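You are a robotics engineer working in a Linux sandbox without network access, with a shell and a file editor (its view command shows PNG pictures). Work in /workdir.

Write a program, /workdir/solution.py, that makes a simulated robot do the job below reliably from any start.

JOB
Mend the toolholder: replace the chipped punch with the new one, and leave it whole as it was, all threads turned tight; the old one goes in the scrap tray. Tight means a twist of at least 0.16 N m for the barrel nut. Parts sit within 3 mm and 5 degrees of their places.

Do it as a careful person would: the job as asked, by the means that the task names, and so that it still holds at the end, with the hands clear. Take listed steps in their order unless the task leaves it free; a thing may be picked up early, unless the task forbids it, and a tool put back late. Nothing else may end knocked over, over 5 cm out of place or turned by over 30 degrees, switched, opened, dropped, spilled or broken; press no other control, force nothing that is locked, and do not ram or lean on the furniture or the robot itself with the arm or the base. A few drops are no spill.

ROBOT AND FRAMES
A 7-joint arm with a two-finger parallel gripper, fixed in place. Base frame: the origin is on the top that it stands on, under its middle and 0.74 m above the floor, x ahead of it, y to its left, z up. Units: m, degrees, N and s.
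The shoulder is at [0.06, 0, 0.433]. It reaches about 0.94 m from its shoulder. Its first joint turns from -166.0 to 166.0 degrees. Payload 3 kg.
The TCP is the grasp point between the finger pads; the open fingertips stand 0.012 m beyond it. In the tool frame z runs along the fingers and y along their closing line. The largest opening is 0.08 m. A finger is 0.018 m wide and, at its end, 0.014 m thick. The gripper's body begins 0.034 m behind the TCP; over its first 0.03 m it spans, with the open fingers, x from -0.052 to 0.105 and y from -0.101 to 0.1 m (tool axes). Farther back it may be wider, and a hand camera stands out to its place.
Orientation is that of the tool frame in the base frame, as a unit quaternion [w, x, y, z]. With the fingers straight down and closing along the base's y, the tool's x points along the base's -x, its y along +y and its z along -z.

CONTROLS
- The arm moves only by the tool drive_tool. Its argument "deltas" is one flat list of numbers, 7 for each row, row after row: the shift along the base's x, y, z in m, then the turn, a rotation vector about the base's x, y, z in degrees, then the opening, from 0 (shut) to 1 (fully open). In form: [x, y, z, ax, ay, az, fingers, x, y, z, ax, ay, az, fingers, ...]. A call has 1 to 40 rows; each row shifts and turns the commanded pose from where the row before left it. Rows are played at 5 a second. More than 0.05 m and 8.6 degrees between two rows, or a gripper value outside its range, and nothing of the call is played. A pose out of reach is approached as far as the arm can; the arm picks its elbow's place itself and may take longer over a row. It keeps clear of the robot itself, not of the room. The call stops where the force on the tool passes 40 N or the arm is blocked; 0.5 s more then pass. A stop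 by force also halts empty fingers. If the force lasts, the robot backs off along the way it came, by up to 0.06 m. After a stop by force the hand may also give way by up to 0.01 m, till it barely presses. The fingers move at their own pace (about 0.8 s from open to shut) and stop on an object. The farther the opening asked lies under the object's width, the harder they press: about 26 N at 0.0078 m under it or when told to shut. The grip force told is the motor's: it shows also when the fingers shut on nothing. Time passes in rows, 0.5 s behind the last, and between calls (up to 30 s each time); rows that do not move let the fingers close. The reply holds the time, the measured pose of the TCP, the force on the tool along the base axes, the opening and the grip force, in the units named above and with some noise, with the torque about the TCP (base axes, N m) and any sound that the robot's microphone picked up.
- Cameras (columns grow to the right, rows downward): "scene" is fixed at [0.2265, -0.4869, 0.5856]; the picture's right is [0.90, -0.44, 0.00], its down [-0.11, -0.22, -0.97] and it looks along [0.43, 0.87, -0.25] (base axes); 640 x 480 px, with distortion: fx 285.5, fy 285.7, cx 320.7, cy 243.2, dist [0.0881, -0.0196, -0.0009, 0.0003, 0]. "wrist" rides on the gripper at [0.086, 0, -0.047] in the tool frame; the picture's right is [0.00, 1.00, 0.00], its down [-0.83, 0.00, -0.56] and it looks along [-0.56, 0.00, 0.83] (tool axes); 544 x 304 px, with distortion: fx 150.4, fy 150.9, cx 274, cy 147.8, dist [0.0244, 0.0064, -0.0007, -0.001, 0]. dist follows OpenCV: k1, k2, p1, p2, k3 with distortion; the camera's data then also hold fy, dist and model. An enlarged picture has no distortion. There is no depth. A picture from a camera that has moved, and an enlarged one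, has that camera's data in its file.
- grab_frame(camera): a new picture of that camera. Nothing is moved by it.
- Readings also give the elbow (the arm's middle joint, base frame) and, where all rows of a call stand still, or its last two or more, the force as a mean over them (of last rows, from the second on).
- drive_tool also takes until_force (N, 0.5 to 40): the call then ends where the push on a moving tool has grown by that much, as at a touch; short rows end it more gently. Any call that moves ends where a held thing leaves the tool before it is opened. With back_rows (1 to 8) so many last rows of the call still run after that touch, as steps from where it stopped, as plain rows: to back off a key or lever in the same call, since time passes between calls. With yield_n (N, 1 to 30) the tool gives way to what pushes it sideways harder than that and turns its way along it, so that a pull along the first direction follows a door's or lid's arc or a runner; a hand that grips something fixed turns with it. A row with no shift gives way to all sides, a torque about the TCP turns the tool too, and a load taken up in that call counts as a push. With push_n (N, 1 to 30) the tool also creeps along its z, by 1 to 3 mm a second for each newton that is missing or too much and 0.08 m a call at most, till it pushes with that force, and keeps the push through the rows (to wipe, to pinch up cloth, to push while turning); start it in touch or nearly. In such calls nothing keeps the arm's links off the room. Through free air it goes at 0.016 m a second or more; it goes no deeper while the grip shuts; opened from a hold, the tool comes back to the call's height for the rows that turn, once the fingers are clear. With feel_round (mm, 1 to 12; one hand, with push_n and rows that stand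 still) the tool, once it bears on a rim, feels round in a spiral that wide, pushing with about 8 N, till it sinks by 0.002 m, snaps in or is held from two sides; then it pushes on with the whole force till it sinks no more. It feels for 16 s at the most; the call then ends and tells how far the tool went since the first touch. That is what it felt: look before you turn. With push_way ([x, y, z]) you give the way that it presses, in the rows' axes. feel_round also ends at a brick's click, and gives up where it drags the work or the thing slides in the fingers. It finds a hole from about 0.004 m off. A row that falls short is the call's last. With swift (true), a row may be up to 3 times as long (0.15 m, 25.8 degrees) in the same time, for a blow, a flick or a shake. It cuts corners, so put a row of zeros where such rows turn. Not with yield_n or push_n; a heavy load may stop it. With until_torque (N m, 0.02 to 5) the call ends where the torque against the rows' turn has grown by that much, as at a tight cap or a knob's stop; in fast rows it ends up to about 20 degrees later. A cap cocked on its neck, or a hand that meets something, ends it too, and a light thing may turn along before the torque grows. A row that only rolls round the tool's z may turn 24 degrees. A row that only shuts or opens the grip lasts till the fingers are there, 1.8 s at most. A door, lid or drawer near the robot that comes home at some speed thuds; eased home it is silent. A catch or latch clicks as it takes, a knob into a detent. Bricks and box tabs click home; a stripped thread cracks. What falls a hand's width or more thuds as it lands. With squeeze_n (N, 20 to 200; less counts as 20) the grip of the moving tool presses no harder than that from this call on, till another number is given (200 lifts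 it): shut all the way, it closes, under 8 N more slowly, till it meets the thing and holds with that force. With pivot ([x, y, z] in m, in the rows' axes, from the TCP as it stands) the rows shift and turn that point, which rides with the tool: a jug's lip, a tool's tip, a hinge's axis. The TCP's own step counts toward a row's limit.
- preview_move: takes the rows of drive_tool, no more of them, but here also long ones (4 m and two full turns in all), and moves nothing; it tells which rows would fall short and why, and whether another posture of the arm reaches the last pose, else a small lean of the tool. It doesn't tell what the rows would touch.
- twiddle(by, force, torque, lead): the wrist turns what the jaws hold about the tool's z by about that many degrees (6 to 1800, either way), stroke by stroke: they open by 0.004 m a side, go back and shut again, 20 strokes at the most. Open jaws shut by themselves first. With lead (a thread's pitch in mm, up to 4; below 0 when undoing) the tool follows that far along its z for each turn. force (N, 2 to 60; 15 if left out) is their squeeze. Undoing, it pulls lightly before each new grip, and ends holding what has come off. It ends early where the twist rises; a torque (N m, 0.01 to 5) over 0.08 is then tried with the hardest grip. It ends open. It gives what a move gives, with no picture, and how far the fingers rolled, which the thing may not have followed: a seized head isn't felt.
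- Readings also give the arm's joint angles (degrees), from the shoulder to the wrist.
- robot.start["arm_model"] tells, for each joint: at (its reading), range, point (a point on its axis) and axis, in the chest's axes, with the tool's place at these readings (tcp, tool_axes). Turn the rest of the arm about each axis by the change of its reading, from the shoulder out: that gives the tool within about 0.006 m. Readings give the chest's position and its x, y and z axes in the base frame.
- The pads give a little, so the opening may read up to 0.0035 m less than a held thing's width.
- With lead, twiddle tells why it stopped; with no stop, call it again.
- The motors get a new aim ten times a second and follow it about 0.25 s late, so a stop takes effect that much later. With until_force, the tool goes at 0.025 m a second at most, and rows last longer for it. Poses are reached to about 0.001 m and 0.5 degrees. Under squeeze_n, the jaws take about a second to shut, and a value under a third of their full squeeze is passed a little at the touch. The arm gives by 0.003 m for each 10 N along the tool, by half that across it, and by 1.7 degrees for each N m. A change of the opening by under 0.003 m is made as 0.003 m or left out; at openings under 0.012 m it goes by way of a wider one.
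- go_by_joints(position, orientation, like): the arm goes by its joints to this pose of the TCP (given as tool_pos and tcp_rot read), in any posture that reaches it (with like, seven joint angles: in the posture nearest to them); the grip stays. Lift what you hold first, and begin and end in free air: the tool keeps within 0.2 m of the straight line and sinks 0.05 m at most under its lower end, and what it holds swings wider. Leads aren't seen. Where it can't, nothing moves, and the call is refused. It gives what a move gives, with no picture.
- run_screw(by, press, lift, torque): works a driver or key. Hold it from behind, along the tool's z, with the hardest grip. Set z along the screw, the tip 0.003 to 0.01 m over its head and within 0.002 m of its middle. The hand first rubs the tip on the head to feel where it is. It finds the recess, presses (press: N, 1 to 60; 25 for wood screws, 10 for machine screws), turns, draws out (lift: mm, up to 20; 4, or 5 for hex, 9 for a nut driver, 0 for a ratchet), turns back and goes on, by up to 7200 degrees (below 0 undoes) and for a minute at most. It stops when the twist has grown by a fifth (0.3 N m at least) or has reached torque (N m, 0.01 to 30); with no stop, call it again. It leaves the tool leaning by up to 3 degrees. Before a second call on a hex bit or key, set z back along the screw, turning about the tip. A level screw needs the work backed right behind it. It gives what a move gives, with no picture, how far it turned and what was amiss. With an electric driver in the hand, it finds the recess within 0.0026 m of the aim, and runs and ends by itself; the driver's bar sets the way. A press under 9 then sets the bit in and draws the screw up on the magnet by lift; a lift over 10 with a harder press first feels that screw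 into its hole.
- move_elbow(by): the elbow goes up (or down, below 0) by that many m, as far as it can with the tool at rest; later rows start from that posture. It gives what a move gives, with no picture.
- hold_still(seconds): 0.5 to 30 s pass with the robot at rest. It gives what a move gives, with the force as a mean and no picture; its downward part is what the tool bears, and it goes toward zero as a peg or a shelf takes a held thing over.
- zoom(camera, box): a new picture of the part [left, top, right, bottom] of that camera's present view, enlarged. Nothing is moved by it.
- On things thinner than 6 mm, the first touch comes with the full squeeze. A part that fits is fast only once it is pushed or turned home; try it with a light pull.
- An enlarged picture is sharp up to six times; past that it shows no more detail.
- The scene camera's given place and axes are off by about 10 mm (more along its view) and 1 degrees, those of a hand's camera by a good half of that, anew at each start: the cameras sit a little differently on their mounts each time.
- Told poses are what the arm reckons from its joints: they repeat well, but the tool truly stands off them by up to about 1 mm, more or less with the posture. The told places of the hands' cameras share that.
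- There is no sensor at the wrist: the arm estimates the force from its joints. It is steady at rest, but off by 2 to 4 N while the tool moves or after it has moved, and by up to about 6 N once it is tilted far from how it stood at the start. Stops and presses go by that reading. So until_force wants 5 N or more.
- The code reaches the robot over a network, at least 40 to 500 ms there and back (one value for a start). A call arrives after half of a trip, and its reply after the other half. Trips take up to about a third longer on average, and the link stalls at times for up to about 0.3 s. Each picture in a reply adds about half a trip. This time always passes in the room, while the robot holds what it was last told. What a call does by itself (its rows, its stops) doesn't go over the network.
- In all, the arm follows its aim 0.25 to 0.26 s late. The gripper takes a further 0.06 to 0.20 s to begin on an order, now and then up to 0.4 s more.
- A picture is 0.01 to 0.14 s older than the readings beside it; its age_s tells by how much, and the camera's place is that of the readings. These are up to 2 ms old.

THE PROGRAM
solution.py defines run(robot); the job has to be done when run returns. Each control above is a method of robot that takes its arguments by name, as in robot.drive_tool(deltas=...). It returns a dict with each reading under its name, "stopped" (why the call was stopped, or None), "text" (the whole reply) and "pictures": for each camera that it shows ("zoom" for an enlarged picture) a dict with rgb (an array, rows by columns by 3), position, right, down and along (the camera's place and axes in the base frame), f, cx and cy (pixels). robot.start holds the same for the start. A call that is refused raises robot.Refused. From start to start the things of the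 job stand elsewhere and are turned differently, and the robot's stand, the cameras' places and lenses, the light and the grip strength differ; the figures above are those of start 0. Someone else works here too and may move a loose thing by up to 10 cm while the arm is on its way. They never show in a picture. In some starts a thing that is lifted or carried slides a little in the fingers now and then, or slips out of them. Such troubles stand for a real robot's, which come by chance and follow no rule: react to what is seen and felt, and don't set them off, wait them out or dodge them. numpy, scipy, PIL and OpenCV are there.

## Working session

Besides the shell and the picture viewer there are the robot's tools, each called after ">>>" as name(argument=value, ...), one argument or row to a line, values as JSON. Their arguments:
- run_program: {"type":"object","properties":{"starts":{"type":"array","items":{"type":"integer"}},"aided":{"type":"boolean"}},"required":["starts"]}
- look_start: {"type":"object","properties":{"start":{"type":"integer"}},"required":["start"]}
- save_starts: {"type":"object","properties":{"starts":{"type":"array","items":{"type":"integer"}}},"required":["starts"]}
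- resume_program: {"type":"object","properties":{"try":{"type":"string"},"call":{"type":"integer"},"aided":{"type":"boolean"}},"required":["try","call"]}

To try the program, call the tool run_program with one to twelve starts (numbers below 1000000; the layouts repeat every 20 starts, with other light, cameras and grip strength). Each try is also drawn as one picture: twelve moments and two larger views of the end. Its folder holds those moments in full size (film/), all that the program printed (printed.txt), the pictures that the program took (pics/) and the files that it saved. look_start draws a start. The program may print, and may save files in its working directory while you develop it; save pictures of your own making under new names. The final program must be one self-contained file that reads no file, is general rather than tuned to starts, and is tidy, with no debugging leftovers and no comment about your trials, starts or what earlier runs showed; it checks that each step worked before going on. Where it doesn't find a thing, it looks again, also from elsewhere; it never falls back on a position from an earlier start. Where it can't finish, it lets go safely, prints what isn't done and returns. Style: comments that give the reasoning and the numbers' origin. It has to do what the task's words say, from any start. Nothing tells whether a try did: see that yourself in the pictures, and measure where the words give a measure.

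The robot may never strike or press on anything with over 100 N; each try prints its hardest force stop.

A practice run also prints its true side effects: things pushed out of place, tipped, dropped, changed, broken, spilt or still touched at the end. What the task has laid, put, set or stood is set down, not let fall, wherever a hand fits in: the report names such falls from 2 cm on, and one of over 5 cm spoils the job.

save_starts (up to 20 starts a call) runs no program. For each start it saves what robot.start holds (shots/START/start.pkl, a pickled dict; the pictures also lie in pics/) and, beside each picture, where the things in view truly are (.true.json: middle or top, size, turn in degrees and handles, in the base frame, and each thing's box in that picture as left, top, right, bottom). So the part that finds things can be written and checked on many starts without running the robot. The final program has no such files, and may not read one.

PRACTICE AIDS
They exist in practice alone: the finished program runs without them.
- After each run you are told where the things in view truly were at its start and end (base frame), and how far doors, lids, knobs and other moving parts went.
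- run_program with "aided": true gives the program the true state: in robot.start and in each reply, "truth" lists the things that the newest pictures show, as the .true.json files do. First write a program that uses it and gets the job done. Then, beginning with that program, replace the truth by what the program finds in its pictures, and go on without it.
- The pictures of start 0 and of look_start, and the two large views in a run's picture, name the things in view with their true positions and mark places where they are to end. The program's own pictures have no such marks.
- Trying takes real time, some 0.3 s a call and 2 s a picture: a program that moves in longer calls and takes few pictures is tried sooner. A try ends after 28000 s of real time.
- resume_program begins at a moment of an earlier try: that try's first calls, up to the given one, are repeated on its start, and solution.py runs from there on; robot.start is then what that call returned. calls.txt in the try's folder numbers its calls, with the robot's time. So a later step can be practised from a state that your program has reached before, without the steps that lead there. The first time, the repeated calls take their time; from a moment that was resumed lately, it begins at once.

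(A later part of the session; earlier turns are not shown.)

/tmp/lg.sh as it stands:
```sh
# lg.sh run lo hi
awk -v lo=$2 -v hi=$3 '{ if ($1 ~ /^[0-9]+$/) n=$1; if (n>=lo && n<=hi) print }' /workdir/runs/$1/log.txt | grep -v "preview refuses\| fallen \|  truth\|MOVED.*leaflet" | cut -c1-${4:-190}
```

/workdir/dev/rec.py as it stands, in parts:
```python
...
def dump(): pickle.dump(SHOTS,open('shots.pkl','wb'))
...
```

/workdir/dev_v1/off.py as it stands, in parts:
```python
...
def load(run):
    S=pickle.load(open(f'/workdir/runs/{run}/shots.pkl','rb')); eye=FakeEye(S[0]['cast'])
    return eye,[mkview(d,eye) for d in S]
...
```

>>> run_program(
  starts=[112,113,114,115,116,117,118,119,120,121,122,123],
  aided=true,
)

```text
start 112: the program ran to its end; ended at 18 s after 23 calls; force stops 0; side effects: none; picture: runs/027_start112/film.png
truly, at the start (base frame, m): new punch middle [0.398, 0.629, 0.05], turned 68.0 degrees; barrel nut middle [0.219, 0.552, 0.06], turned 45.0 degrees; unit scrap top [0.136, 0.602, 0.004], turned -123.0 degrees; punch plate middle [-0.127, 0.255, 0.011], turned 45.0 degrees; screw shank middle [-0.226, 0.29, 0.024], turned 45.0 degrees; guide bush middle [-0.067, 0.194, 0.012], turned 45.0 degrees; die shoe middle [-0.255, 0.078, 0.013], turned 45.0 degrees; leaflet middle [-0.469, 0.292, 0.133], turned 45.0 degrees; scrap tray middle [0.136, 0.602, 0.014], turned -123.0 degrees
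truly, at the end (base frame, m): new punch middle [0.398, 0.629, 0.05], turned 68.0 degrees; barrel nut middle [0.219, 0.552, 0.06], turned 45.0 degrees; unit scrap top [0.136, 0.602, 0.004], turned -123.0 degrees; punch plate middle [-0.127, 0.255, 0.011], turned 45.0 degrees; screw shank middle [-0.226, 0.29, 0.024], turned 45.0 degrees; guide bush middle [-0.067, 0.194, 0.012], turned 45.0 degrees
18 U ; Not done (it found no way there; nothing moved). Left to do: everything.

start 113: the program ran to its end; ended at 636 s after 444 calls; force stops 0; side effects: none; picture: runs/027_start113/film.png
truly, at the start (base frame, m): new punch middle [0.456, 0.725, 0.05], turned 58.0 degrees; stripper nose middle [0.255, 0.587, 0.088], turned 45.0 degrees; barrel nut middle [0.255, 0.587, 0.06], turned 45.0 degrees; chipped punch middle [0.255, 0.587, 0.071], turned 45.0 degrees; unit scrap top [0.381, 0.56, 0.004], turned 98.0 degrees; scrap tray middle [0.381, 0.56, 0.014], turned 98.0 degrees
truly, at the end (base frame, m): new punch middle [0.235, 0.619, 0.027], turned -104.0 degrees; punch collar middle [0.185, 0.527, 0.007], turned 45.0 degrees; stripper spring middle [0.164, 0.606, 0.012], turned -146.0 degrees; stripper nose middle [0.214, 0.665, 0.011], turned 3.0 degrees; barrel nut middle [0.264, 0.746, 0.029], turned 127.0 degrees; chipped punch middle [0.383, 0.554, 0.011], turned 21.0 degrees; unit scrap top [0.381, 0.56, 0.004], turned 98.0 degrees; screw shank middle [-0.191, 0.325, 0.024], turned 45.0 degrees; leaflet middle [-0.434, 0.328, 0.133], turned 45.0 degrees; punch plate middle [-0.092, 0.29, 0.011], turned 45.0 degrees; guide bush middle [-0.078, 0.184, 0.012], turned 45.0 degrees; guide bush middle [-0.032, 0.23, 0.012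], turned 45.0 degrees; die shoe middle [-0.219, 0.113, 0.013], turned 45.0 degrees; piercing punch middle [-0.455, 0.075, 0.043], turned 45.0 degrees
99 T a part slipped out of the fingers; 164 T a part slipped out of the fingers; 336 U ; 378 U ; 381 T it found no way there; nothing moved; 382 T row 1 steps farther than a row can; nothing moved; 383 T row 1 steps farther than a row can; nothing moved; 384 T row 1 steps farther than a row can; nothing moved; Not done (too many mishaps). Left to do: fit the new punch, fit the punch collar, fit the stripper spring, fit the stripper nose, fit the barrel nut.

start 114: the program ran to its end; ended at 1911 s after 963 calls; force stops 21, the hardest at 48 N; side effects: none; picture: runs/027_start114/film.png
truly, at the start (base frame, m): new punch middle [0.23, 0.665, 0.05], turned 64.0 degrees; stripper nose middle [0.219, 0.552, 0.088], turned 45.0 degrees; barrel nut middle [0.219, 0.552, 0.06], turned 45.0 degrees; chipped punch middle [0.219, 0.552, 0.071], turned 45.0 degrees; unit scrap top [0.417, 0.685, 0.004], turned 41.0 degrees; leaflet middle [-0.021, 0.682, 0.133], turned 45.0 degrees; screw shank middle [-0.226, 0.29, 0.024], turned 45.0 degrees; punch plate middle [-0.127, 0.255, 0.011], turned 45.0 degrees; leaflet middle [-0.469, 0.292, 0.133], turned 45.0 degrees; guide bush middle [-0.067, 0.194, 0.012], turned 45.0 degrees; guide bush middle [-0.113, 0.148, 0.012], turned 45.0 degrees
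truly, at the end (base frame, m): new punch middle [0.23, 0.665, 0.05], turned 64.0 degrees; punch collar middle [0.227, 0.486, 0.007], turned -151.0 degrees; stripper spring middle [0.16, 0.482, 0.012], turned 45.0 degrees; stripper nose middle [0.1, 0.533, 0.011], turned 72.0 degrees; barrel nut middle [0.32, 0.477, 0.029], turned -130.0 degrees; chipped punch middle [0.219, 0.552, 0.071], turned 45.0 degrees; unit scrap top [0.417, 0.685, 0.004], turned 41.0 degrees; punch block middle [0.24, 0.687, 0.011], turned 64.0 degrees; leaflet middle [-0.021, 0.682, 0.133], turned 45.0 degrees; scrap tray middle [0.417, 0.685, 0.014], turned 41.0 degrees
83 T a part slipped out of the fingers; 129 T a part slipped out of the fingers; 154 T the fingers do not get round the punch collar; 180 T the fingers do not get round the punch collar; 206 T the fingers do not get round the punch collar; 232 T the fingers do not get round the punch collar; 258 T the fingers do not get round the punch collar; 284 T the fingers do not get round the punch collar; Not done (too many mishaps). Left to do: park the punch collar, scrap the chipped punch, fit the new punch, fit the punch collar, fit the stripper spring, fit the stripper nose, fit the barrel nut.

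start 115: the program ran to its end; ended at 541 s after 334 calls; force stops 0; side effects: unit worn was dropped, not set down; picture: runs/027_start115/film.png
truly, at the start (base frame, m): new punch middle [0.272, 0.758, 0.05], turned 39.0 degrees; stripper nose middle [0.184, 0.587, 0.088], turned 45.0 degrees; barrel nut middle [0.184, 0.587, 0.06], turned 45.0 degrees; chipped punch middle [0.184, 0.587, 0.071], turned 45.0 degrees; unit scrap top [0.367, 0.662, 0.004], turned -113.0 degrees
truly, at the end (base frame, m): new punch middle [0.183, 0.587, 0.071], turned 40.0 degrees; stripper nose middle [0.183, 0.587, 0.087], turned -15.0 degrees; barrel nut middle [0.184, 0.587, 0.06], turned -167.0 degrees; chipped punch middle [0.364, 0.663, 0.011], turned 156.0 degrees; unit scrap top [0.367, 0.662, 0.004], turned -113.0 degrees; leaflet middle [0.006, 0.745, 0.133], turned 55.0 degrees; scrap tray middle [0.367, 0.662, 0.014], turned -113.0 degrees; punch block middle [0.29, 0.773, 0.011], turned 39.0 degrees
76 U ; 137 T a part slipped out of the fingers; 183 T a part slipped out of the fingers; 229 T a part slipped out of the fingers; 259 T a part slipped out of the fingers; 290 U ; Done: punch replaced, barrel nut tightened with about 0.37 N m.

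start 116: the program ran to its end; ended at 479 s after 316 calls; force stops 0; side effects: none; picture: runs/027_start116/film.png
truly, at the start (base frame, m): new punch middle [0.196, 0.73, 0.05], turned 38.0 degrees; stripper nose middle [0.184, 0.587, 0.088], turned 45.0 degrees; barrel nut middle [0.184, 0.587, 0.06], turned 45.0 degrees; unit scrap top [0.385, 0.651, 0.004], turned 78.0 degrees; scrap tray middle [0.385, 0.651, 0.014], turned 78.0 degrees
truly, at the end (base frame, m): new punch middle [0.184, 0.587, 0.071], turned 39.0 degrees; stripper nose middle [0.184, 0.587, 0.087], turned 35.0 degrees; barrel nut middle [0.184, 0.587, 0.06], turned -106.0 degrees; chipped punch middle [0.381, 0.654, 0.011], turned 168.0 degrees; unit scrap top [0.385, 0.651, 0.004], turned 78.0 degrees; punch block middle [0.215, 0.744, 0.011], turned 38.0 degrees; leaflet middle [-0.043, 0.727, 0.133], turned 43.0 degrees; scrap tray middle [0.385, 0.651, 0.014], turned 78.0 degrees
143 T the chipped punch is not seen to lie in the tray; 193 T the punch collar is not where it was; Done: punch replaced, barrel nut tightened with about 0.22 N m.

start 117: the program ran to its end; ended at 1350 s after 893 calls; force stops 0; side effects: none; picture: runs/027_start117/film.png
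truly, at the start (base frame, m): new punch middle [0.319, 0.792, 0.05], turned 62.0 degrees; stripper nose middle [0.219, 0.622, 0.088], turned 45.0 degrees; barrel nut middle [0.219, 0.622, 0.06], turned 45.0 degrees; chipped punch middle [0.219, 0.622, 0.071], turned 45.0 degrees; unit scrap top [0.384, 0.632, 0.004], turned 14.0 degrees; scrap tray middle [0.384, 0.632, 0.014], turned 14.0 degrees
truly, at the end (base frame, m): new punch middle [0.347, 0.757, 0.007], turned 120.0 degrees; punch collar middle [0.16, 0.553, 0.007], turned -44.0 degrees; stripper spring middle [0.219, 0.512, 0.012], turned -132.0 degrees; stripper nose middle [0.141, 0.652, 0.011], turned 5.0 degrees; barrel nut middle [0.18, 0.742, 0.029], turned 176.0 degrees; chipped punch middle [0.377, 0.624, 0.011], turned 111.0 degrees; unit scrap top [0.384, 0.632, 0.004], turned 14.0 degrees; punch block middle [0.33, 0.814, 0.011], turned 62.0 degrees; scrap tray middle [0.384, 0.632, 0.014], turned 14.0 degrees; leaflet middle [0.038, 0.79, 0.133], turned 53.0 degrees
99 T a part slipped out of the fingers; 110 T a part slipped out of the fingers; 176 T a part slipped out of the fingers; 192 T no room for the hand at the new punch; 208 T no room for the hand at the new punch; 224 T no room for the hand at the new punch; 240 T no room for the hand at the new punch; 256 T no room for the hand at the new punch; Not done (too many mishaps). Left to do: fit the new punch, fit the punch collar, fit the stripper spring, fit the stripper nose, fit the barrel nut.

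start 118: the program did not end by itself; ended at 30176 s after 18369 calls; force stops 0; side effects: none; picture: runs/027_start118/film.png
truly, at the start (base frame, m): new punch middle [0.276, 0.752, 0.05], turned 61.0 degrees; stripper nose middle [0.184, 0.587, 0.088], turned 45.0 degrees; barrel nut middle [0.184, 0.587, 0.06], turned 45.0 degrees; chipped punch middle [0.184, 0.587, 0.071], turned 45.0 degrees; unit scrap top [0.276, 0.565, 0.004], turned 43.0 degrees; scrap tray middle [0.276, 0.565, 0.014], turned 43.0 degrees; guide bush middle [-0.103, 0.23, 0.012], turned 45.0 degrees; punch plate middle [-0.163, 0.29, 0.011], turned 45.0 degrees
truly, at the end (base frame, m): new punch middle [0.276, 0.752, 0.05], turned 61.0 degrees; punch collar middle [0.074, 0.587, 0.007], turned -54.0 degrees; stripper spring middle [0.094, 0.477, 0.012], turned 16.0 degrees; stripper nose middle [0.104, 0.646, 0.011], turned -65.0 degrees; barrel nut middle [0.154, 0.447, 0.029], turned -125.0 degrees; chipped punch middle [0.292, 0.544, 0.011], turned 131.0 degrees; unit scrap top [0.276, 0.565, 0.004], turned 43.0 degrees; leaflet middle [-0.051, 0.728, 0.133], turned 43.0 degrees; screw shank middle [-0.262, 0.325, 0.024], turned 45.0 degrees; punch plate middle [-0.163, 0.29, 0.011], turned 45.0 degrees
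102 T a part slipped out of the fingers; 129 U ; 176 T the chipped punch is not seen to lie in the tray; 234 U ; 316 U ; 329 U ; 343 U ; 349 U ; Not done (too many mishaps). Left to do: scrap the chipped punch, fit the new punch, fit the punch collar, fit the stripper spring, fit the stripper nose, fit the barrel nut.

start 119: the program ran to its end; ended at 827 s after 433 calls; force stops 0; side effects: none; picture: runs/027_start119/film.png
truly, at the start (base frame, m): new punch middle [0.285, 0.754, 0.05], turned 41.0 degrees; stripper nose middle [0.184, 0.587, 0.088], turned 45.0 degrees; barrel nut middle [0.184, 0.587, 0.06], turned 45.0 degrees; chipped punch middle [0.184, 0.587, 0.071], turned 45.0 degrees; unit scrap top [0.342, 0.614, 0.004], turned 56.0 degrees; scrap tray middle [0.342, 0.614, 0.014], turned 56.0 degrees; leaflet middle [0.098, 0.81, 0.133], turned 37.0 degrees; punch block middle [0.303, 0.77, 0.011], turned 41.0 degrees
truly, at the end (base frame, m): new punch middle [0.184, 0.587, 0.071], turned 40.0 degrees; stripper nose middle [0.184, 0.587, 0.087], turned -65.0 degrees; barrel nut middle [0.184, 0.587, 0.06], turned 178.0 degrees; chipped punch middle [0.341, 0.608, 0.011], turned 164.0 degrees; unit scrap top [0.342, 0.614, 0.004], turned 56.0 degrees; leaflet middle [0.098, 0.81, 0.133], turned 37.0 degrees; scrap tray middle [0.342, 0.614, 0.014], turned 56.0 degrees; punch block middle [0.303, 0.769, 0.011], turned 41.0 degrees
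102 T a part slipped out of the fingers; 218 T a part slipped out of the fingers; 258 T a part slipped out of the fingers; 298 T a part slipped out of the fingers; 327 T the stripper spring has to be gripped anew; Done: punch replaced, barrel nut tightened with about 0.38 N m.

start 120: the program ran to its end; ended at 778 s after 519 calls; force stops 0; side effects: unit worn was dropped, not set down; picture: runs/027_start120/film.png
truly, at the start (base frame, m): new punch middle [0.196, 0.582, 0.05], turned 56.0 degrees; stripper nose middle [0.148, 0.481, 0.088], turned 45.0 degrees; barrel nut middle [0.148, 0.481, 0.06], turned 45.0 degrees; chipped punch middle [0.148, 0.481, 0.071], turned 45.0 degrees; unit scrap top [0.294, 0.514, 0.004], turned 35.0 degrees; scrap tray middle [0.294, 0.514, 0.014], turned 35.0 degrees; punch block middle [0.21, 0.602, 0.011], turned 56.0 degrees; leaflet middle [0.035, 0.758, 0.133], turned 45.0 degrees
truly, at the end (base frame, m): new punch middle [0.196, 0.582, 0.05], turned 56.0 degrees; punch collar middle [0.089, 0.411, 0.007], turned -35.0 degrees; stripper spring middle [0.149, 0.381, 0.012], turned 125.0 degrees; stripper nose middle [0.029, 0.472, 0.011], turned 15.0 degrees; barrel nut middle [-0.06, 0.482, 0.029], turned -108.0 degrees; chipped punch middle [0.123, 0.412, 0.016], turned 87.0 degrees; unit scrap top [0.294, 0.514, 0.004], turned 35.0 degrees; screw shank middle [-0.297, 0.219, 0.024], turned 45.0 degrees; punch plate middle [-0.198, 0.184, 0.011], turned 45.0 degrees; leaflet middle [-0.54, 0.222, 0.133], turned 45.0 degrees
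133 T a part slipped out of the fingers; 147 T a part slipped out of the fingers; 178 U ; 218 U ; 383 U ; 452 U ; 455 T it found no way there; nothing moved; 456 T row 1 steps farther than a row can; nothing moved; Not done (too many mishaps). Left to do: scrap the chipped punch, fit the new punch, fit the punch collar, fit the stripper spring, fit the stripper nose, fit the barrel nut.

start 121: the program ran to its end; ended at 781 s after 514 calls; force stops 0; side effects: none; picture: runs/027_start121/film.png
truly, at the start (base frame, m): new punch middle [0.303, 0.801, 0.05], turned 35.0 degrees; barrel nut middle [0.219, 0.622, 0.06], turned 45.0 degrees; unit scrap top [0.382, 0.66, 0.004], turned 109.0 degrees
truly, at the end (base frame, m): new punch middle [0.219, 0.622, 0.071], turned 166.0 degrees; stripper nose middle [0.219, 0.622, 0.087], turned 106.0 degrees; barrel nut middle [0.219, 0.622, 0.06], turned -106.0 degrees; chipped punch middle [0.381, 0.662, 0.011], turned 22.0 degrees; unit scrap top [0.382, 0.66, 0.004], turned 109.0 degrees; scrap tray middle [0.382, 0.66, 0.014], turned 109.0 degrees; leaflet middle [0.111, 0.875, 0.133], turned 56.0 degrees; punch block middle [0.323, 0.815, 0.011], turned 35.0 degrees
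66 T a part slipped out of the fingers; 117 T a part slipped out of the fingers; 144 T a part slipped out of the fingers; 191 T a part slipped out of the fingers; 266 T the punch collar is not where it was; 270 U ; 296 T a part slipped out of the fingers; 374 T the new punch does not go on; Done: punch replaced, barrel nut tightened with about 0.25 N m.

start 122: the program ran to its end; ended at 630 s after 402 calls; force stops 0; side effects: none; picture: runs/027_start122/film.png
truly, at the start (base frame, m): new punch middle [0.294, 0.747, 0.05], turned 47.0 degrees; stripper nose middle [0.184, 0.587, 0.088], turned 45.0 degrees; barrel nut middle [0.184, 0.587, 0.06], turned 45.0 degrees; chipped punch middle [0.184, 0.587, 0.071], turned 45.0 degrees; unit scrap top [0.378, 0.601, 0.004], turned 33.0 degrees
truly, at the end (base frame, m): new punch middle [0.184, 0.587, 0.071], turned 46.0 degrees; stripper nose middle [0.184, 0.586, 0.087], turned 65.0 degrees; barrel nut middle [0.184, 0.587, 0.06], turned 114.0 degrees; chipped punch middle [0.378, 0.6, 0.011], turned 120.0 degrees; unit scrap top [0.378, 0.601, 0.004], turned 33.0 degrees; leaflet middle [0.041, 0.789, 0.133], turned 39.0 degrees; scrap tray middle [0.378, 0.601, 0.014], turned 33.0 degrees; punch block middle [0.31, 0.764, 0.011], turned 47.0 degrees
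99 T a part slipped out of the fingers; 181 T a part slipped out of the fingers; 232 T a part slipped out of the fingers; 265 T a part slipped out of the fingers; 292 T the stripper spring has to be gripped anew; 353 U ; Done: punch replaced, barrel nut tightened with about 0.35 N m.

start 123: the program ran to its end; ended at 516 s after 326 calls; force stops 0; side effects: unit worn was dropped, not set down; picture: runs/027_start123/film.png
truly, at the start (base frame, m): new punch middle [0.266, 0.743, 0.05], turned 64.0 degrees; stripper nose middle [0.184, 0.587, 0.088], turned 45.0 degrees; barrel nut middle [0.184, 0.587, 0.06], turned 45.0 degrees; chipped punch middle [0.184, 0.587, 0.071], turned 45.0 degrees; unit scrap top [0.401, 0.597, 0.004], turned 83.0 degrees; leaflet middle [-0.057, 0.656, 0.133], turned 50.0 degrees; scrap tray middle [0.401, 0.597, 0.014], turned 83.0 degrees; punch block middle [0.276, 0.765, 0.011], turned 64.0 degrees
truly, at the end (base frame, m): new punch middle [0.184, 0.587, 0.071], turned 64.0 degrees; stripper nose middle [0.184, 0.587, 0.088], turned -26.0 degrees; barrel nut middle [0.184, 0.587, 0.06], turned -148.0 degrees; chipped punch middle [0.383, 0.575, 0.011], turned 27.0 degrees; unit scrap top [0.4, 0.59, 0.004], turned 84.0 degrees; leaflet middle [-0.057, 0.656, 0.133], turned 50.0 degrees; punch block middle [0.276, 0.764, 0.011], turned 65.0 degrees; scrap tray middle [0.4, 0.59, 0.014], turned 84.0 degrees
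76 U ; 102 T a part slipped out of the fingers; 146 T a part slipped out of the fingers; 157 T a part slipped out of the fingers; 171 T a part slipped out of the fingers; 283 U ; Done: punch replaced, barrel nut tightened with about 0.25 N m.
```

```bash
cd /workdir; sh /tmp/lg.sh 027_start112 0 30; grep -n "preview refuses" runs/027_start112/log.txt; tail -30 runs/027_start112/calls.txt | cut -c1-200; grep -h "UNWIND" runs/027_*/log.txt | cut -c1-110 | awk 'NR<=40'
```

```text
 18  12.7 UNWIND [  51.2  -59.3   53.4  149.3   44.6   79.7 -183.2]
Traceback (most recent call last):
  File "solution.py", line 1596, in run
    job.mend()
    ~~~~~~~~^^
  File "solution.py", line 1563, in mend
    self.survey()
    ~~~~~~~~~~~^^
  File "solution.py", line 944, in survey
    hand.travel(at_height(focus, 0.35) - back * heading(az + turn), az + turn, 0, 0.35)
    ~~~~~~~~~~~^^^^^^^^^^^^^^^^^^^^^^^^^^^^^^^^^^^^^^^^^^^^^^^^^^^^^^^^^^^^^^^^^^^^^^^^
  File "solution.py", line 282, in travel
    self.unwind()
    ~~~~~~~~~~~^^
  File "solution.py", line 310, in unwind
    self.read(self.robot.go_by_joints(position=p.tolist(), orientation=[w, x, y, z], like=q.tolist()))
              ~~~~~~~~~~~~~~~~~~~~~~~^^^^^^^^^^^^^^^^^^^^^^^^^^^^^^^^^^^^^^^^^^^^^^^^^^^^^^^^^^^^^^^^
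  File "solution.py", line 1652, in g
    r=f(**k); s.upd(r); return r
Refused: it found no way there; nothing moved

 20  15.8 GIVEN UP it found no way there; nothing moved
1:  8  12.7 preview refuses 2 [  51.2  -59.3   53.4  149.3   44.6   79.7 -183.2] [0.1686 0.5067 0.35  ] 158.3 0
2:  9  12.7 preview refuses 4 [  51.2  -59.3   53.4  149.3   44.6   79.7 -183.2] [0.1686 0.5067 0.35  ] 158.3 0
3: 10  12.7 preview refuses 4 [  51.2  -59.3   53.4  149.3   44.6   79.7 -183.2] [0.1686 0.5067 0.35  ] 158.3 0
4: 11  12.7 preview refuses 4 [  51.2  -59.3   53.4  149.3   44.6   79.7 -183.2] [0.1686 0.5067 0.35  ] 158.3 0
5: 12  12.7 preview refuses 4 [  51.2  -59.3   53.4  149.3   44.6   79.7 -183.2] [0.1686 0.5067 0.35  ] 158.3 0
6: 13  12.7 preview refuses 4 [  51.2  -59.3   53.4  149.3   44.6   79.7 -183.2] [0.1686 0.5067 0.35  ] 158.3 0
7: 14  12.7 preview refuses 4 [  51.2  -59.3   53.4  149.3   44.6   79.7 -183.2] [0.1686 0.5067 0.35  ] 158.3 0
8: 15  12.7 preview refuses 4 [  51.2  -59.3   53.4  149.3   44.6   79.7 -183.2] [0.1686 0.5067 0.35  ] 158.3 0
9: 16  12.7 preview refuses 4 [  51.2  -59.3   53.4  149.3   44.6   79.7 -183.2] [0.1686 0.5067 0.35  ] 158.3 0
10: 17  12.7 preview refuses 4 [  51.2  -59.3   53.4  149.3   44.6   79.7 -183.2] [0.1686 0.5067 0.35  ] 158.3 0
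11: 18  12.7 preview refuses 4 [  51.2  -59.3   53.4  149.3   44.6   79.7 -183.2] [0.1686 0.5067 0.35  ] 158.3 0
1 2.0 s drive_tool
2 4.7 s drive_tool
3 4.8 s grab_frame
4 8.7 s drive_tool
5 8.8 s grab_frame
6 12.7 s drive_tool
7 12.8 s grab_frame
8 13.6 s preview_move
9 13.7 s preview_move
10 13.9 s preview_move
11 14.0 s preview_move
12 14.1 s preview_move
13 14.3 s preview_move
14 14.4 s preview_move
15 14.6 s preview_move
16 14.7 s preview_move
17 14.8 s preview_move
18 15.0 s preview_move
19 15.8 s drive_tool
20 16.8 s drive_tool
21 17.6 s drive_tool
22 17.7 s grab_frame
 18  12.7 UNWIND [  51.2  -59.3   53.4  149.3   44.6   79.7 -183.2]
336 543.9 UNWIND [103.6  43.  -73.6 115.8  48.7  60.5 -10.1]
378 616.7 UNWIND [  30.7   35.4   93.9  140.6  -46.2   52.9 -137.9]
 76 121.2 UNWIND [  94.3   26.4   -0.2  153.6   27.4   -0.2 -113.3]
290 463.4 UNWIND [ 81.   28.2  -0.4 152.1 -32.6  -0.3 -66.6]
457 682.1 UNWIND [-44.2  13.7  95.  141.3 -21.   41.7 -99.5]
503 747.6 UNWIND [ -58.8  -30.5  136.9  105.8   25.4   53.8 -129.6]
747 1121.1 UNWIND [  9.3  52.1  72.1 103.4 -54.4  67.7 -81.6]
129 223.1 UNWIND [ 95.2  45.6  -4.3 126.8  42.9  -7.  -10.7]
234 401.3 UNWIND [-47.2  27.5 102.3 146.1 -38.1  47.  -87.6]
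316 537.5 UNWIND [  -7.3   33.1   94.4  141.   -44.2   51.3 -139.2]
329 560.4 UNWIND [ 97.3  15.5   7.6 156.1 -13.8   8.9  40.3]
343 594.9 UNWIND [ 136.9   17.9  -21.2  153.6   33.5   11.5 -164.2]
349 609.1 UNWIND [ 91.1  14.4   9.1 158.6 -18.2   7.6  33.8]
459 773.4 UNWIND [100.8 -14.1  11.2 156.    4.4  37.7 -52.3]
561 928.7 UNWIND [-48.5  33.7 100.1 145.6 -44.7  50.5 -82.4]
580 962.7 UNWIND [ 65.1  23.    6.1 158.8  -7.6 -21.3  -7.1]
669 1122.0 UNWIND [ 13.1  76.2  74.4 147.6 -95.9  70.1 -85.3]
745 1248.8 UNWIND [ 32.9  33.5  74.  123.9 -41.1  53.9 -85.7]
757 1268.3 UNWIND [ 98.3  17.7   9.1 151.9 -14.9  10.8  31.7]
813 1347.9 UNWIND [101.6 -14.1  10.4 156.2   3.9  37.6 -52.2]
893 1471.5 UNWIND [-51.  -33.3 133.2 140.   58.9  28.1   9. ]
902 1488.7 UNWIND [ 29.9  35.8  52.  152.9  53.6 -29.3 -66.9]
995 1651.4 UNWIND [ 12.6  76.9  74.4 146.9 -95.9  70.3 -85.1]
1074 1776.8 UNWIND [ 74.8  20.8  27.9 149.6 -38.9  15.5  49.2]
1124 1846.1 UNWIND [107.3 -13.9   4.4 156.    1.5  38.1 -50. ]
1199 1963.1 UNWIND [ 13.2  19.9  70.6 130.3 -25.8  46.  -96.1]
1310 2149.9 UNWIND [  -7.3   47.5   94.2  139.2  -57.1   61.9 -130.7]
1426 2351.8 UNWIND [ -60.7   29.    94.9  141.6  -39.8   48.7 -142.1]
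1471 2412.7 UNWIND [101.  -14.1  11.  156.    4.4  37.8 -52.5]
1551 2533.9 UNWIND [-51.  -31.2 134.  142.5  57.2  26.1   9.9]
1629 2669.8 UNWIND [-51.7 -34.7 134.7 136.2  55.3  29.7 -48.3]
1652 2727.7 UNWIND [ 23.   67.4  83.8 101.5 -68.5  80.1 -76.9]
1727 2848.1 UNWIND [ 75.2  20.9  27.6 149.8 -39.   14.8  49.1]
1783 2927.5 UNWIND [116.  -13.9  -5.  156.1  -1.8  37.7 -48. ]
1863 3047.4 UNWIND [-49.6 -29.1 134.5 145.6  58.2  24.    8.7]
1963 3230.2 UNWIND [ 12.6  76.5  74.3 147.8 -96.1  69.8 -85.5]
2042 3353.8 UNWIND [ 75.1  20.3  26.9 150.5 -37.5  14.6  48.3]
2098 3433.3 UNWIND [100.8 -14.3  11.2 156.3   4.4  37.4 -52.3]
2178 3552.7 UNWIND [-49.9 -31.6 132.6 143.   59.8  26.8   8.6]
```

```bash
cd /workdir && sh /tmp/lg.sh 027_start114 120 185 230; echo; sh /tmp/lg.sh 027_start116 120 200 230
```

```text
124 196.1 gripped punch collar 0.0296 25.4 [-0.3479  0.5792 -0.0492] None
126 199.0 held punch collar foot [-11.354   -0.1114  11.5429] lean 45.02 change [ 0.0799 -0.7745 -0.0748  0.0171] like 0.74 gap 0.0296
126 199.0 plan punch collar (0.020205037097735662, -70.00000000000003, 45.01707834343207)
      STOP 129 FORCED: the held thing left the tool 0.0 [0.2273, 0.4873, 0.1477]
129 208.7 TROUBLE a part slipped out of the fingers
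139 224.8 searching punch collar [0.2272, 0.4871, 0.0]
145 240.7 examined punch collar [0.2269 0.4861 0.0004] [0.0002 0.007  1.    ] 0.7689
148 242.7 fitted chipped punch [-0.5471  0.237   0.446 ] like 0.66
148 242.7 plan grip punch collar (0.002798918476998484, -70.0, 45, 0.046, 0.016) 2
152 257.5 sight punch collar [ 0.2265  0.4862 -0.0001] moved [-0.3504  0.0239 -0.1392] like 0.81
      STOP 153 stopped in row 1: the force on the tool passed its limit at 48 N (the readings are from after the stop); the commanded pose is now the measured one 0.0458 [0.228, 0.4885, 0.0475]
154 260.2 gripped punch collar 0.0458 0 [ 1.2517  2.6281 32.4508] stopped in row 3: the force on the tool changed by
154 260.2 TROUBLE the fingers do not get round the punch collar
165 279.3 searching punch collar [0.2265, 0.4862, 0.0]
171 294.0 examined punch collar [0.2268 0.4861 0.0008] [0.0037 0.0169 0.9999] 0.7512
174 295.9 fitted chipped punch [-0.4123 -0.0665  0.4407] like 0.66
174 295.9 plan grip punch collar (-0.012132004042649264, -70.00000000000001, 45, 0.046, 0.016) 2
178 310.2 sight punch collar [ 0.2266  0.4861 -0.0001] moved [-0.2305  0.0123 -0.107 ] like 0.82
      STOP 179 stopped in row 1: the force on the tool passed its limit at 40 N (the readings are from after the stop); the commanded pose is now the measured one 0.0461 [0.2254, 0.4864, 0.0427]
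180 312.8 gripped punch collar 0.0461 0.1 [-1.0716  0.5938 26.7508] stopped in row 3: the force on the tool changed by
180 312.8 TROUBLE the fingers do not get round the punch collar

122 191.9 touch punch collar [ 0.3671  0.4975 -0.444 ] stopped in row 8: the force on the tool changed by [0.2 1.1 0.9]
125 193.8 sight punch collar [ 0.2237  0.5275 -0.0003] moved [ 0.1727  0.2313 -0.257 ] like 0.85
125 193.8 plan grip chipped punch (0.024999066471447565, -50.00000000000003, 60, 0.028, 0.05) 1
130 202.0 gripped chipped punch 0.011 34.9 [ 0.0425 -0.2296 -0.1   ] None
132 203.5 held chipped punch foot [-43.1024  -0.1439  24.7129] lean 60.2 change [ 0.011  -0.2588 -0.4137  0.2009] like 0.87 gap 0.011
132 203.5 plan chipped punch (0.011067726527634473, 78.83381510027476, 0.2009260684165426)
135 210.7 held chipped punch foot [-43.1393  -0.1069  24.6507] lean 60.33 change [-0.0369  0.037  -0.0623  0.133 ] like 0.87 gap 0.011
137 211.9 tray [ 0.3832  0.6474 79.6747]
140 217.6 touch chipped punch [-0.1758  1.0883 -0.5959] stopped in row 8: the force on the tool changed by [ 1.1 -0.1  0.3]
143 220.6 scrapped [0.3894 0.6854 0.0114] [-0.1954 -0.9806  0.016 ] 0.3509
143 220.6 TROUBLE the chipped punch is not seen to lie in the tray
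153 233.3 searching chipped punch [0.3894, 0.6854, 0.0]
159 241.3 examined chipped punch [0.3883 0.6927 0.0138] [-0.183  -0.9818 -0.0512] 0.4511
165 248.3 examined chipped punch [0.3884 0.6933 0.0131] [-0.1793 -0.9828 -0.0434] 0.49
171 255.3 examined chipped punch [0.3899 0.6902 0.0073] [-0.234 -0.883  0.407] 0.2467
171 255.3 plan grip new punch (0.024970000000000003, 140.0, 0, 0.028, 0.056) 1
174 258.5 sight new punch [0.1953 0.7301 0.0096] moved [-1.2393 -0.1256 -0.389 ] like 0.75
177 263.5 gripped new punch 0.0114 35.3 [ 0.1818 -0.3039  0.2   ] None
179 265.1 held new punch foot [-0.818  -0.1336 56.6316] lean -0.08886 change [-0.4829 -0.018   0.4321 -0.0889] like 0.67 gap 0.0114
179 265.1 plan new punch (0.025, 140.0, -0.08886244922055232)
182 269.9 held new punch foot [-1.0205 -0.1934 56.6924] lean -0.1776 change [-0.2025 -0.0598  0.0608 -0.0887] like 0.69 gap 0.0114
185 274.7 touch new punch [-0.4496  0.1875 -0.489 ] stopped in row 7: the force on the tool changed by [0.3 1.2 1. ]
190 278.6 fitted new punch [-0.2926 -0.0472 -0.2157] like 0.78
190 278.6 plan grip punch collar (0.01709888476823793, -50.00000000000003, 45, 0.046, 0.016) 1
193 287.6 sight punch collar [ 0.2161  0.5194 -0.    ] moved [-7.6744 -8.0302 -0.0217] like 0.01
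193 287.6 TROUBLE the punch collar is not where it was
```

```bash
cd /workdir; sh /tmp/lg.sh 027_start114 20 123 200 | grep -v "held\|plan \|unscrew"; grep "truth" runs/027_start114/log.txt | grep nut | head; python3 - <<'EOF'
import pickle,numpy as np
np.set_printoptions(precision=3,suppress=True,linewidth=200)
for n in range(20):
    s=pickle.load(open(f'/workdir/shots/{n}/start.pkl','rb')); p=np.array(s['tool_pos']); print(n,p,'r %.2f'%np.hypot(p[0]-.06,p[1]),np.array(s['joint angles']))
EOF
```

```text
 31  44.1 holder [ 0.2192  0.5518 44.4892] [-0.0003 -0.0005  0.0054 -0.0048  0.0001  0.0009] [0.8165 0.7432 0.8285 0.8355]
 31  44.1 tray [ 0.4144  0.6761 40.7497]
 31  44.1 candidates new punch [(0.18, array([0.231, 0.666])), (0.02, array([-0.05 ,  0.232])), (0.03, array([0.098, 0.229])), (0.01, array([0.112, 0.217])), (0.04, array([0.066, 0.219])), (0.05, arra
 31  44.1 block [ 0.2418  0.6874 64.    ]
 31  44.1 parking punch collar [0.2292 0.4618 0.    ] (0.02246314836896117, -59.999999999999986, 45)
 31  44.1 parking stripper spring [0.1592 0.4818 0.    ] (0.023610975347910578, 220.0, 45)
 31  44.1 parking stripper nose [0.0992 0.5318 0.    ] (0.016738627728386864, 240.0, 0)
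 31  44.1 parking barrel nut [0.2992 0.5318 0.    ] (0.015271849266963655, 159.99999999999997, 0)
 36  55.9 gripped barrel nut 0.0418 24.9 [ 0.3521  0.1792 -0.4   ] None
 73 122.3 touch barrel nut [-0.6026 -0.3804  0.1035] stopped in row 7: the force on the tool changed by [ 0.1 -0.5  0. ]
 76 124.5 sight barrel nut [ 0.2994  0.5316 -0.0002] moved [ 0.1699 -0.2681 -0.1791] like 0.82
 81 132.0 gripped stripper nose 0.0194 24.8 [-0.1479  0.0792  0.3   ] None
 83 135.8 TROUBLE a part slipped out of the fingers
 87 138.5 fitted stripper nose [-0.5773 -0.342  -0.3907] like 0.75
 92 145.1 gripped stripper nose 0.0194 25.3 [ 0.2521 -0.3208 -0.1   ] None
100 158.4 touch stripper nose [-0.3166  0.0446 -0.3046] stopped in row 7: the force on the tool changed by [-0.8 -1.4  3.3]
103 160.9 sight stripper nose [ 0.0994  0.5322 -0.0002] moved [ 0.2     0.3413 -0.2449] like 0.87
108 171.0 gripped stripper spring 0.0255 25 [ 0.0521 -0.5208  0.8   ] None
116 183.8 touch stripper spring [0.1134 0.0149 0.2157] stopped in row 5: the force on the tool changed by [ 0.4 -1.5  1.6]
119 185.9 sight stripper spring [0.1594 0.4823 0.0002] moved [0.1693 0.4729 0.2499] like 0.88
          truth barrel nut [0.22, 0.552, 0.154] tilt 0 yaw -135.0
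          truth barrel nut [0.3, 0.532, 0.061] tilt 0 yaw -134.0
          truth barrel nut [0.3, 0.532, 0.029] tilt 0 yaw -134.0
0 [0.466 0.31  0.332] r 0.51 [ 36.7   1.3   0.7 132.7   0.   46.   37.4]
1 [0.053 0.527 0.27 ] r 0.53 [104.4  10.6 -13.5 131.7   4.1  38.   87.9]
2 [0.29  0.293 0.313] r 0.37 [ 49.3 -19.5   2.7 158.9   1.4  40.6  50.7]
3 [0.101 0.415 0.351] r 0.42 [ 73.9 -16.2  10.5 148.9   4.   47.2  81.2]
4 [0.473 0.299 0.311] r 0.51 [ 35.3   3.4   0.6 133.9   0.   42.7  36. ]
5 [0.357 0.309 0.301] r 0.43 [ 44.6  -8.1   1.6 149.7   0.4  38.4  45.9]
6 [0.388 0.364 0.344] r 0.49 [ 45.9  -3.2   2.1 136.3   0.1  46.9  47.9]
7 [-0.022  0.404  0.28 ] r 0.41 [ 56.9 -11.   46.5 153.1  13.7  35.3  91.7]
8 [0.202 0.477 0.25 ] r 0.50 [ 73.6   8.8  -0.2 137.9   0.1  33.3  73.4]
9 [0.292 0.413 0.322] r 0.47 [ 59.2  -3.4   1.4 140.3   0.2  43.2  60.6]
10 [0.472 0.302 0.328] r 0.51 [ 35.8   1.7   0.6 133.1   0.   45.2  36.4]
11 [0.337 0.292 0.303] r 0.40 [ 44.1 -12.7   2.4 154.3   0.8  38.3  45.8]
12 [0.235 0.344 0.314] r 0.39 [ 61.2 -17.2   2.  156.6   0.8  40.5  62.3]
13 [0.515 0.219 0.316] r 0.51 [ 25.6   2.    0.2 134.6  -0.1  43.3  25.6]
14 [-0.051  0.409  0.325] r 0.42 [ 57.  -17.6  49.2 148.7  19.   44.7  91. ]
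15 [0.277 0.422 0.251] r 0.47 [ 62.6   5.6   0.3 142.4   0.   32.   63. ]
16 [-0.014  0.458  0.289] r 0.46 [ 89.5  -1.1   9.7 143.6   0.3  37.5  99. ]
17 [0.483 0.283 0.269] r 0.51 [ 33.6   7.9   0.1 135.4   0.   36.7  33.7]
18 [0.094 0.458 0.34 ] r 0.46 [ 72.9  -7.8  12.8 142.1   2.4  45.6  83.9]
19 [0.279 0.4   0.336] r 0.46 [ 58.1  -7.8   3.3 143.1   0.6  44.7  60.9]
```

```bash
cd /workdir && cat /tmp/v4.py; cat dev/off.py; ls -la runs/027_start118 runs/027_start116 | head -30; sh /tmp/lg.sh 027_start118 160 240 200
```

```text
exec(open('/workdir/dev/off.py').read())
import sys
S=pickle.load(open(f'/workdir/runs/{sys.argv[1]}/shots.pkl','rb')); eye=FakeEye(S[0]['cast']); lo,hi=int(sys.argv[3]),int(sys.argv[4])
ims=[]
for d in S:
    if lo<=d['call']<=hi:
        v=mkview(d,eye); v.tag='%d %s'%(d['call'],v.tag); ims.append(img(v))
sheet(ims[:12],int(sys.argv[2]))
import pickle, glob, sys, time
from PIL import Image, ImageDraw
exec(open('/workdir/dev/a_core.py').read()); exec(open('/workdir/dev/b_vision.py').read()); exec(open('/workdir/dev/b2_fit.py').read()); exec(open('/workdir/dev/c_things.py').read())
np.set_printoptions(precision=4, suppress=True, linewidth=200)
class FakeEye:
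    def __init__(s,cast): s.cast=cast; s.mount=np.zeros(6); s.doubt=0.008
def mkview(d,eye):
    pic=dict(position=d['told_p'],right=d['told_R'][:,0],down=d['told_R'][:,1],along=d['told_R'][:,2],f=d['focal'][0],fy=d['focal'][1],cx=d['centre'][0],cy=d['centre'][1],dist=d['dist'],rgb=d['rgb'])
    if not hasattr(eye,'seat_p'): eye.seat_p=(d['told_p']-d['tool_p'])@d['tool_R']; eye.seat_R=d['tool_R'].T@d['told_R']
    v=View(pic,eye,(d['tool_p'],d['tool_R'],d['gap'])); v.tag=d.get('tag'); v.truth=d.get('truth'); v.saved_mount=d.get('mount'); return v
def load(run):
    S=pickle.load(open(f'/workdir/runs/{run}/shots.pkl','rb')); eye=FakeEye(S[0]['cast'])
    return eye,[mkview(d,eye) for d in S]
def img(v,scale=1):
    im=Image.fromarray(v.rgb.clip(0,255).astype(np.uint8)); im=im.resize((int(im.width*scale),int(im.height*scale)),Image.BICUBIC)
    ImageDraw.Draw(im).text((3,3),str(v.tag),fill=(255,255,0)); return im
def dots(im,uv,scale=1,col=(0,255,0),r=0):
    d=ImageDraw.Draw(im)
    for u,w in (np.reshape(uv,(-1,2))+0.5)*scale-0.5: d.ellipse([u-r,w-r,u+r,w+r],fill=col) if r else d.point((round(u),round(w)),fill=col)
def sheet(ims,cols,out='/tmp/a.png'):
    w=max(i.width for i in ims); h=max(i.height for i in ims); W=Image.new('RGB',(w*cols,h*(-(-len(ims)//cols))))
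    for k,i in enumerate(ims): W.paste(i,(k%cols*w,k//cols*h))
    W.save(out)
def overlay(v,shape,origin,axes=None,scale=2,im=None,col=(0,255,0),px=4,screen=None):
    axes=np.eye(3) if axes is None else axes
    im=im or img(v,scale); l,n=visible_edges(v,shape,origin,axes,px); dots(im,v.project(origin+l@axes.T),scale,col,0.6 if scale>1.5 else 0); return im
def plate(l,w,c): 
    a,b=l/2,w/2; return [(a,b-c),(a-c,b),(c-a,b),(-a,b-c),(-a,c-b),(c-a,-b),(a-c,-b),(a,c-b)]
import json
def load_survey(n):
    d=pickle.load(open(f'/workdir/runs/008_start{n}/survey.pkl','rb')); eye=FakeEye(d['cast'])
    return eye,{k:[mkview(x,eye) for x in d[k]] for k in ('pan','close','zoom')}
def truth0(n):
    T={}
    for f in glob.glob(f'/workdir/shots/{n%20}/pics/*.true.json'):
        for t in json.load(open(f))['things']: T[t['name']]=t
    return T
def note(*a): print(*a)
def keep(t,v): return v
runs/027_start116:
total 33516
drwxr-xr-x  4 agent agent     4096 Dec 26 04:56 .
drwxr-xr-x 94 agent agent     4096 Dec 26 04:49 ..
-rw-r--r--  1 agent agent     6839 Jan  1  1970 calls.txt
drwxr-xr-x  2 agent agent     4096 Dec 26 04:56 film
-rw-r--r--  1 agent agent  1021014 Jan  1  1970 film.png
-rw-r--r--  1 agent agent    14716 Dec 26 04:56 log.txt
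drwxr-xr-x  2 agent agent     4096 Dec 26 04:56 pics
-rw-r--r--  1 agent agent      164 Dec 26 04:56 printed.txt
-rw-r--r--  1 agent agent 33156738 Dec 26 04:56 shots.pkl
-rw-r--r--  1 agent agent    91303 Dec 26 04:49 solution.py

runs/027_start118:
total 426596
drwxr-xr-x  4 agent agent      4096 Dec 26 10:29 .
drwxr-xr-x 94 agent agent      4096 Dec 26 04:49 ..
-rw-r--r--  1 agent agent    460461 Jan  1  1970 calls.txt
drwxr-xr-x  2 agent agent      4096 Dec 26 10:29 film
-rw-r--r--  1 agent agent   1454815 Jan  1  1970 film.png
-rw-r--r--  1 agent agent   1232210 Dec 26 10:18 log.txt
drwxr-xr-x  2 agent agent    372736 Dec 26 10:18 pics
-rw-r--r--  1 agent agent       320 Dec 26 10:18 printed.txt
-rw-r--r--  1 agent agent 433181623 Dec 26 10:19 shots.pkl
-rw-r--r--  1 agent agent     91303 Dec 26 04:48 solution.py
163 291.9 gripped chipped punch 0.011 39.8 [ 0.1183 -0.3258  0.6   ] None
165 293.7 held chipped punch foot [-43.743   -0.0813  24.2504] lean 60.13 change [-0.0053  0.2166 -1.198   0.1267] like 0.69 gap 0.011
165 293.7 plan chipped punch (0.012129751393610638, 224.1187951410956, 0.12673086197637673)
168 299.4 held chipped punch foot [-43.5874  -0.0678  24.1733] lean 60.13 change [ 0.1555  0.0135 -0.0771  0.0034] like 0.77 gap 0.011
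170 301.0 tray [ 0.2787  0.5696 42.8017]
173 308.1 touch chipped punch [ 0.3243  0.494  -0.2664] stopped in row 11: the force on the tool changed b [-1.1  0.5  1. ]
176 311.5 scrapped [0.249  0.537  0.0148] [ 0.7263  0.6872 -0.016 ] 0.03672
176 311.5 TROUBLE the chipped punch is not seen to lie in the tray
186 325.0 searching chipped punch [0.249, 0.537, 0.0]
192 337.6 examined chipped punch [0.2363 0.6078 0.0138] [-0.7055 -0.7086 -0.0094] 0.2694
198 345.8 examined chipped punch [0.1516 0.5624 0.0054] [ 0.6042 -0.0965  0.791 ] 0.141
204 354.3 examined chipped punch [0.2123 0.6242 0.0079] [-0.1824 -0.9052  0.3837] 0.1859
213 366.9 searching chipped punch [0.069, 0.537, 0.0]
219 379.5 examined chipped punch [0.1728 0.5429 0.0413] [ 0.6589  0.6463 -0.3849] 0.2078
225 387.9 examined chipped punch [0.2265 0.5964 0.0266] [-0.7676 -0.6399 -0.0369] 0.1499
231 395.9 examined chipped punch [0.2025 0.6335 0.0067] [-0.665  -0.6189  0.418 ] 0.1283
234 401.3 UNWIND [-47.2  27.5 102.3 146.1 -38.1  47.  -87.6]
```

```bash
cd /workdir && df -h . | tail -1; python3 - <<'EOF'
import pickle
S=pickle.load(open('/workdir/runs/027_start118/shots.pkl','rb'))
pickle.dump([d for d in S if d['call']<400],open('/workdir/runs/027_start118/shots.pkl','wb'))
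EOF
rm -rf runs/027_start118/pics; python3 /tmp/v4.py 027_start118 3 168 200; cp /tmp/a.png /tmp/b.png; python3 /tmp/v4.py 027_start116 3 137 165
```

```text
/dev/vda        252G  7.6G   74G  10% /Traceback (most recent call last):
  File "<stdin>", line 2, in <module>
EOFError: Ran out of input
Traceback (most recent call last):
  File "/tmp/v4.py", line 3, in <module>
    S=pickle.load(open(f'/workdir/runs/{sys.argv[1]}/shots.pkl','rb')); eye=FakeEye(S[0]['cast']); lo,hi=int(sys.argv[3]),int(sys.argv[4])
EOFError: Ran out of input
```

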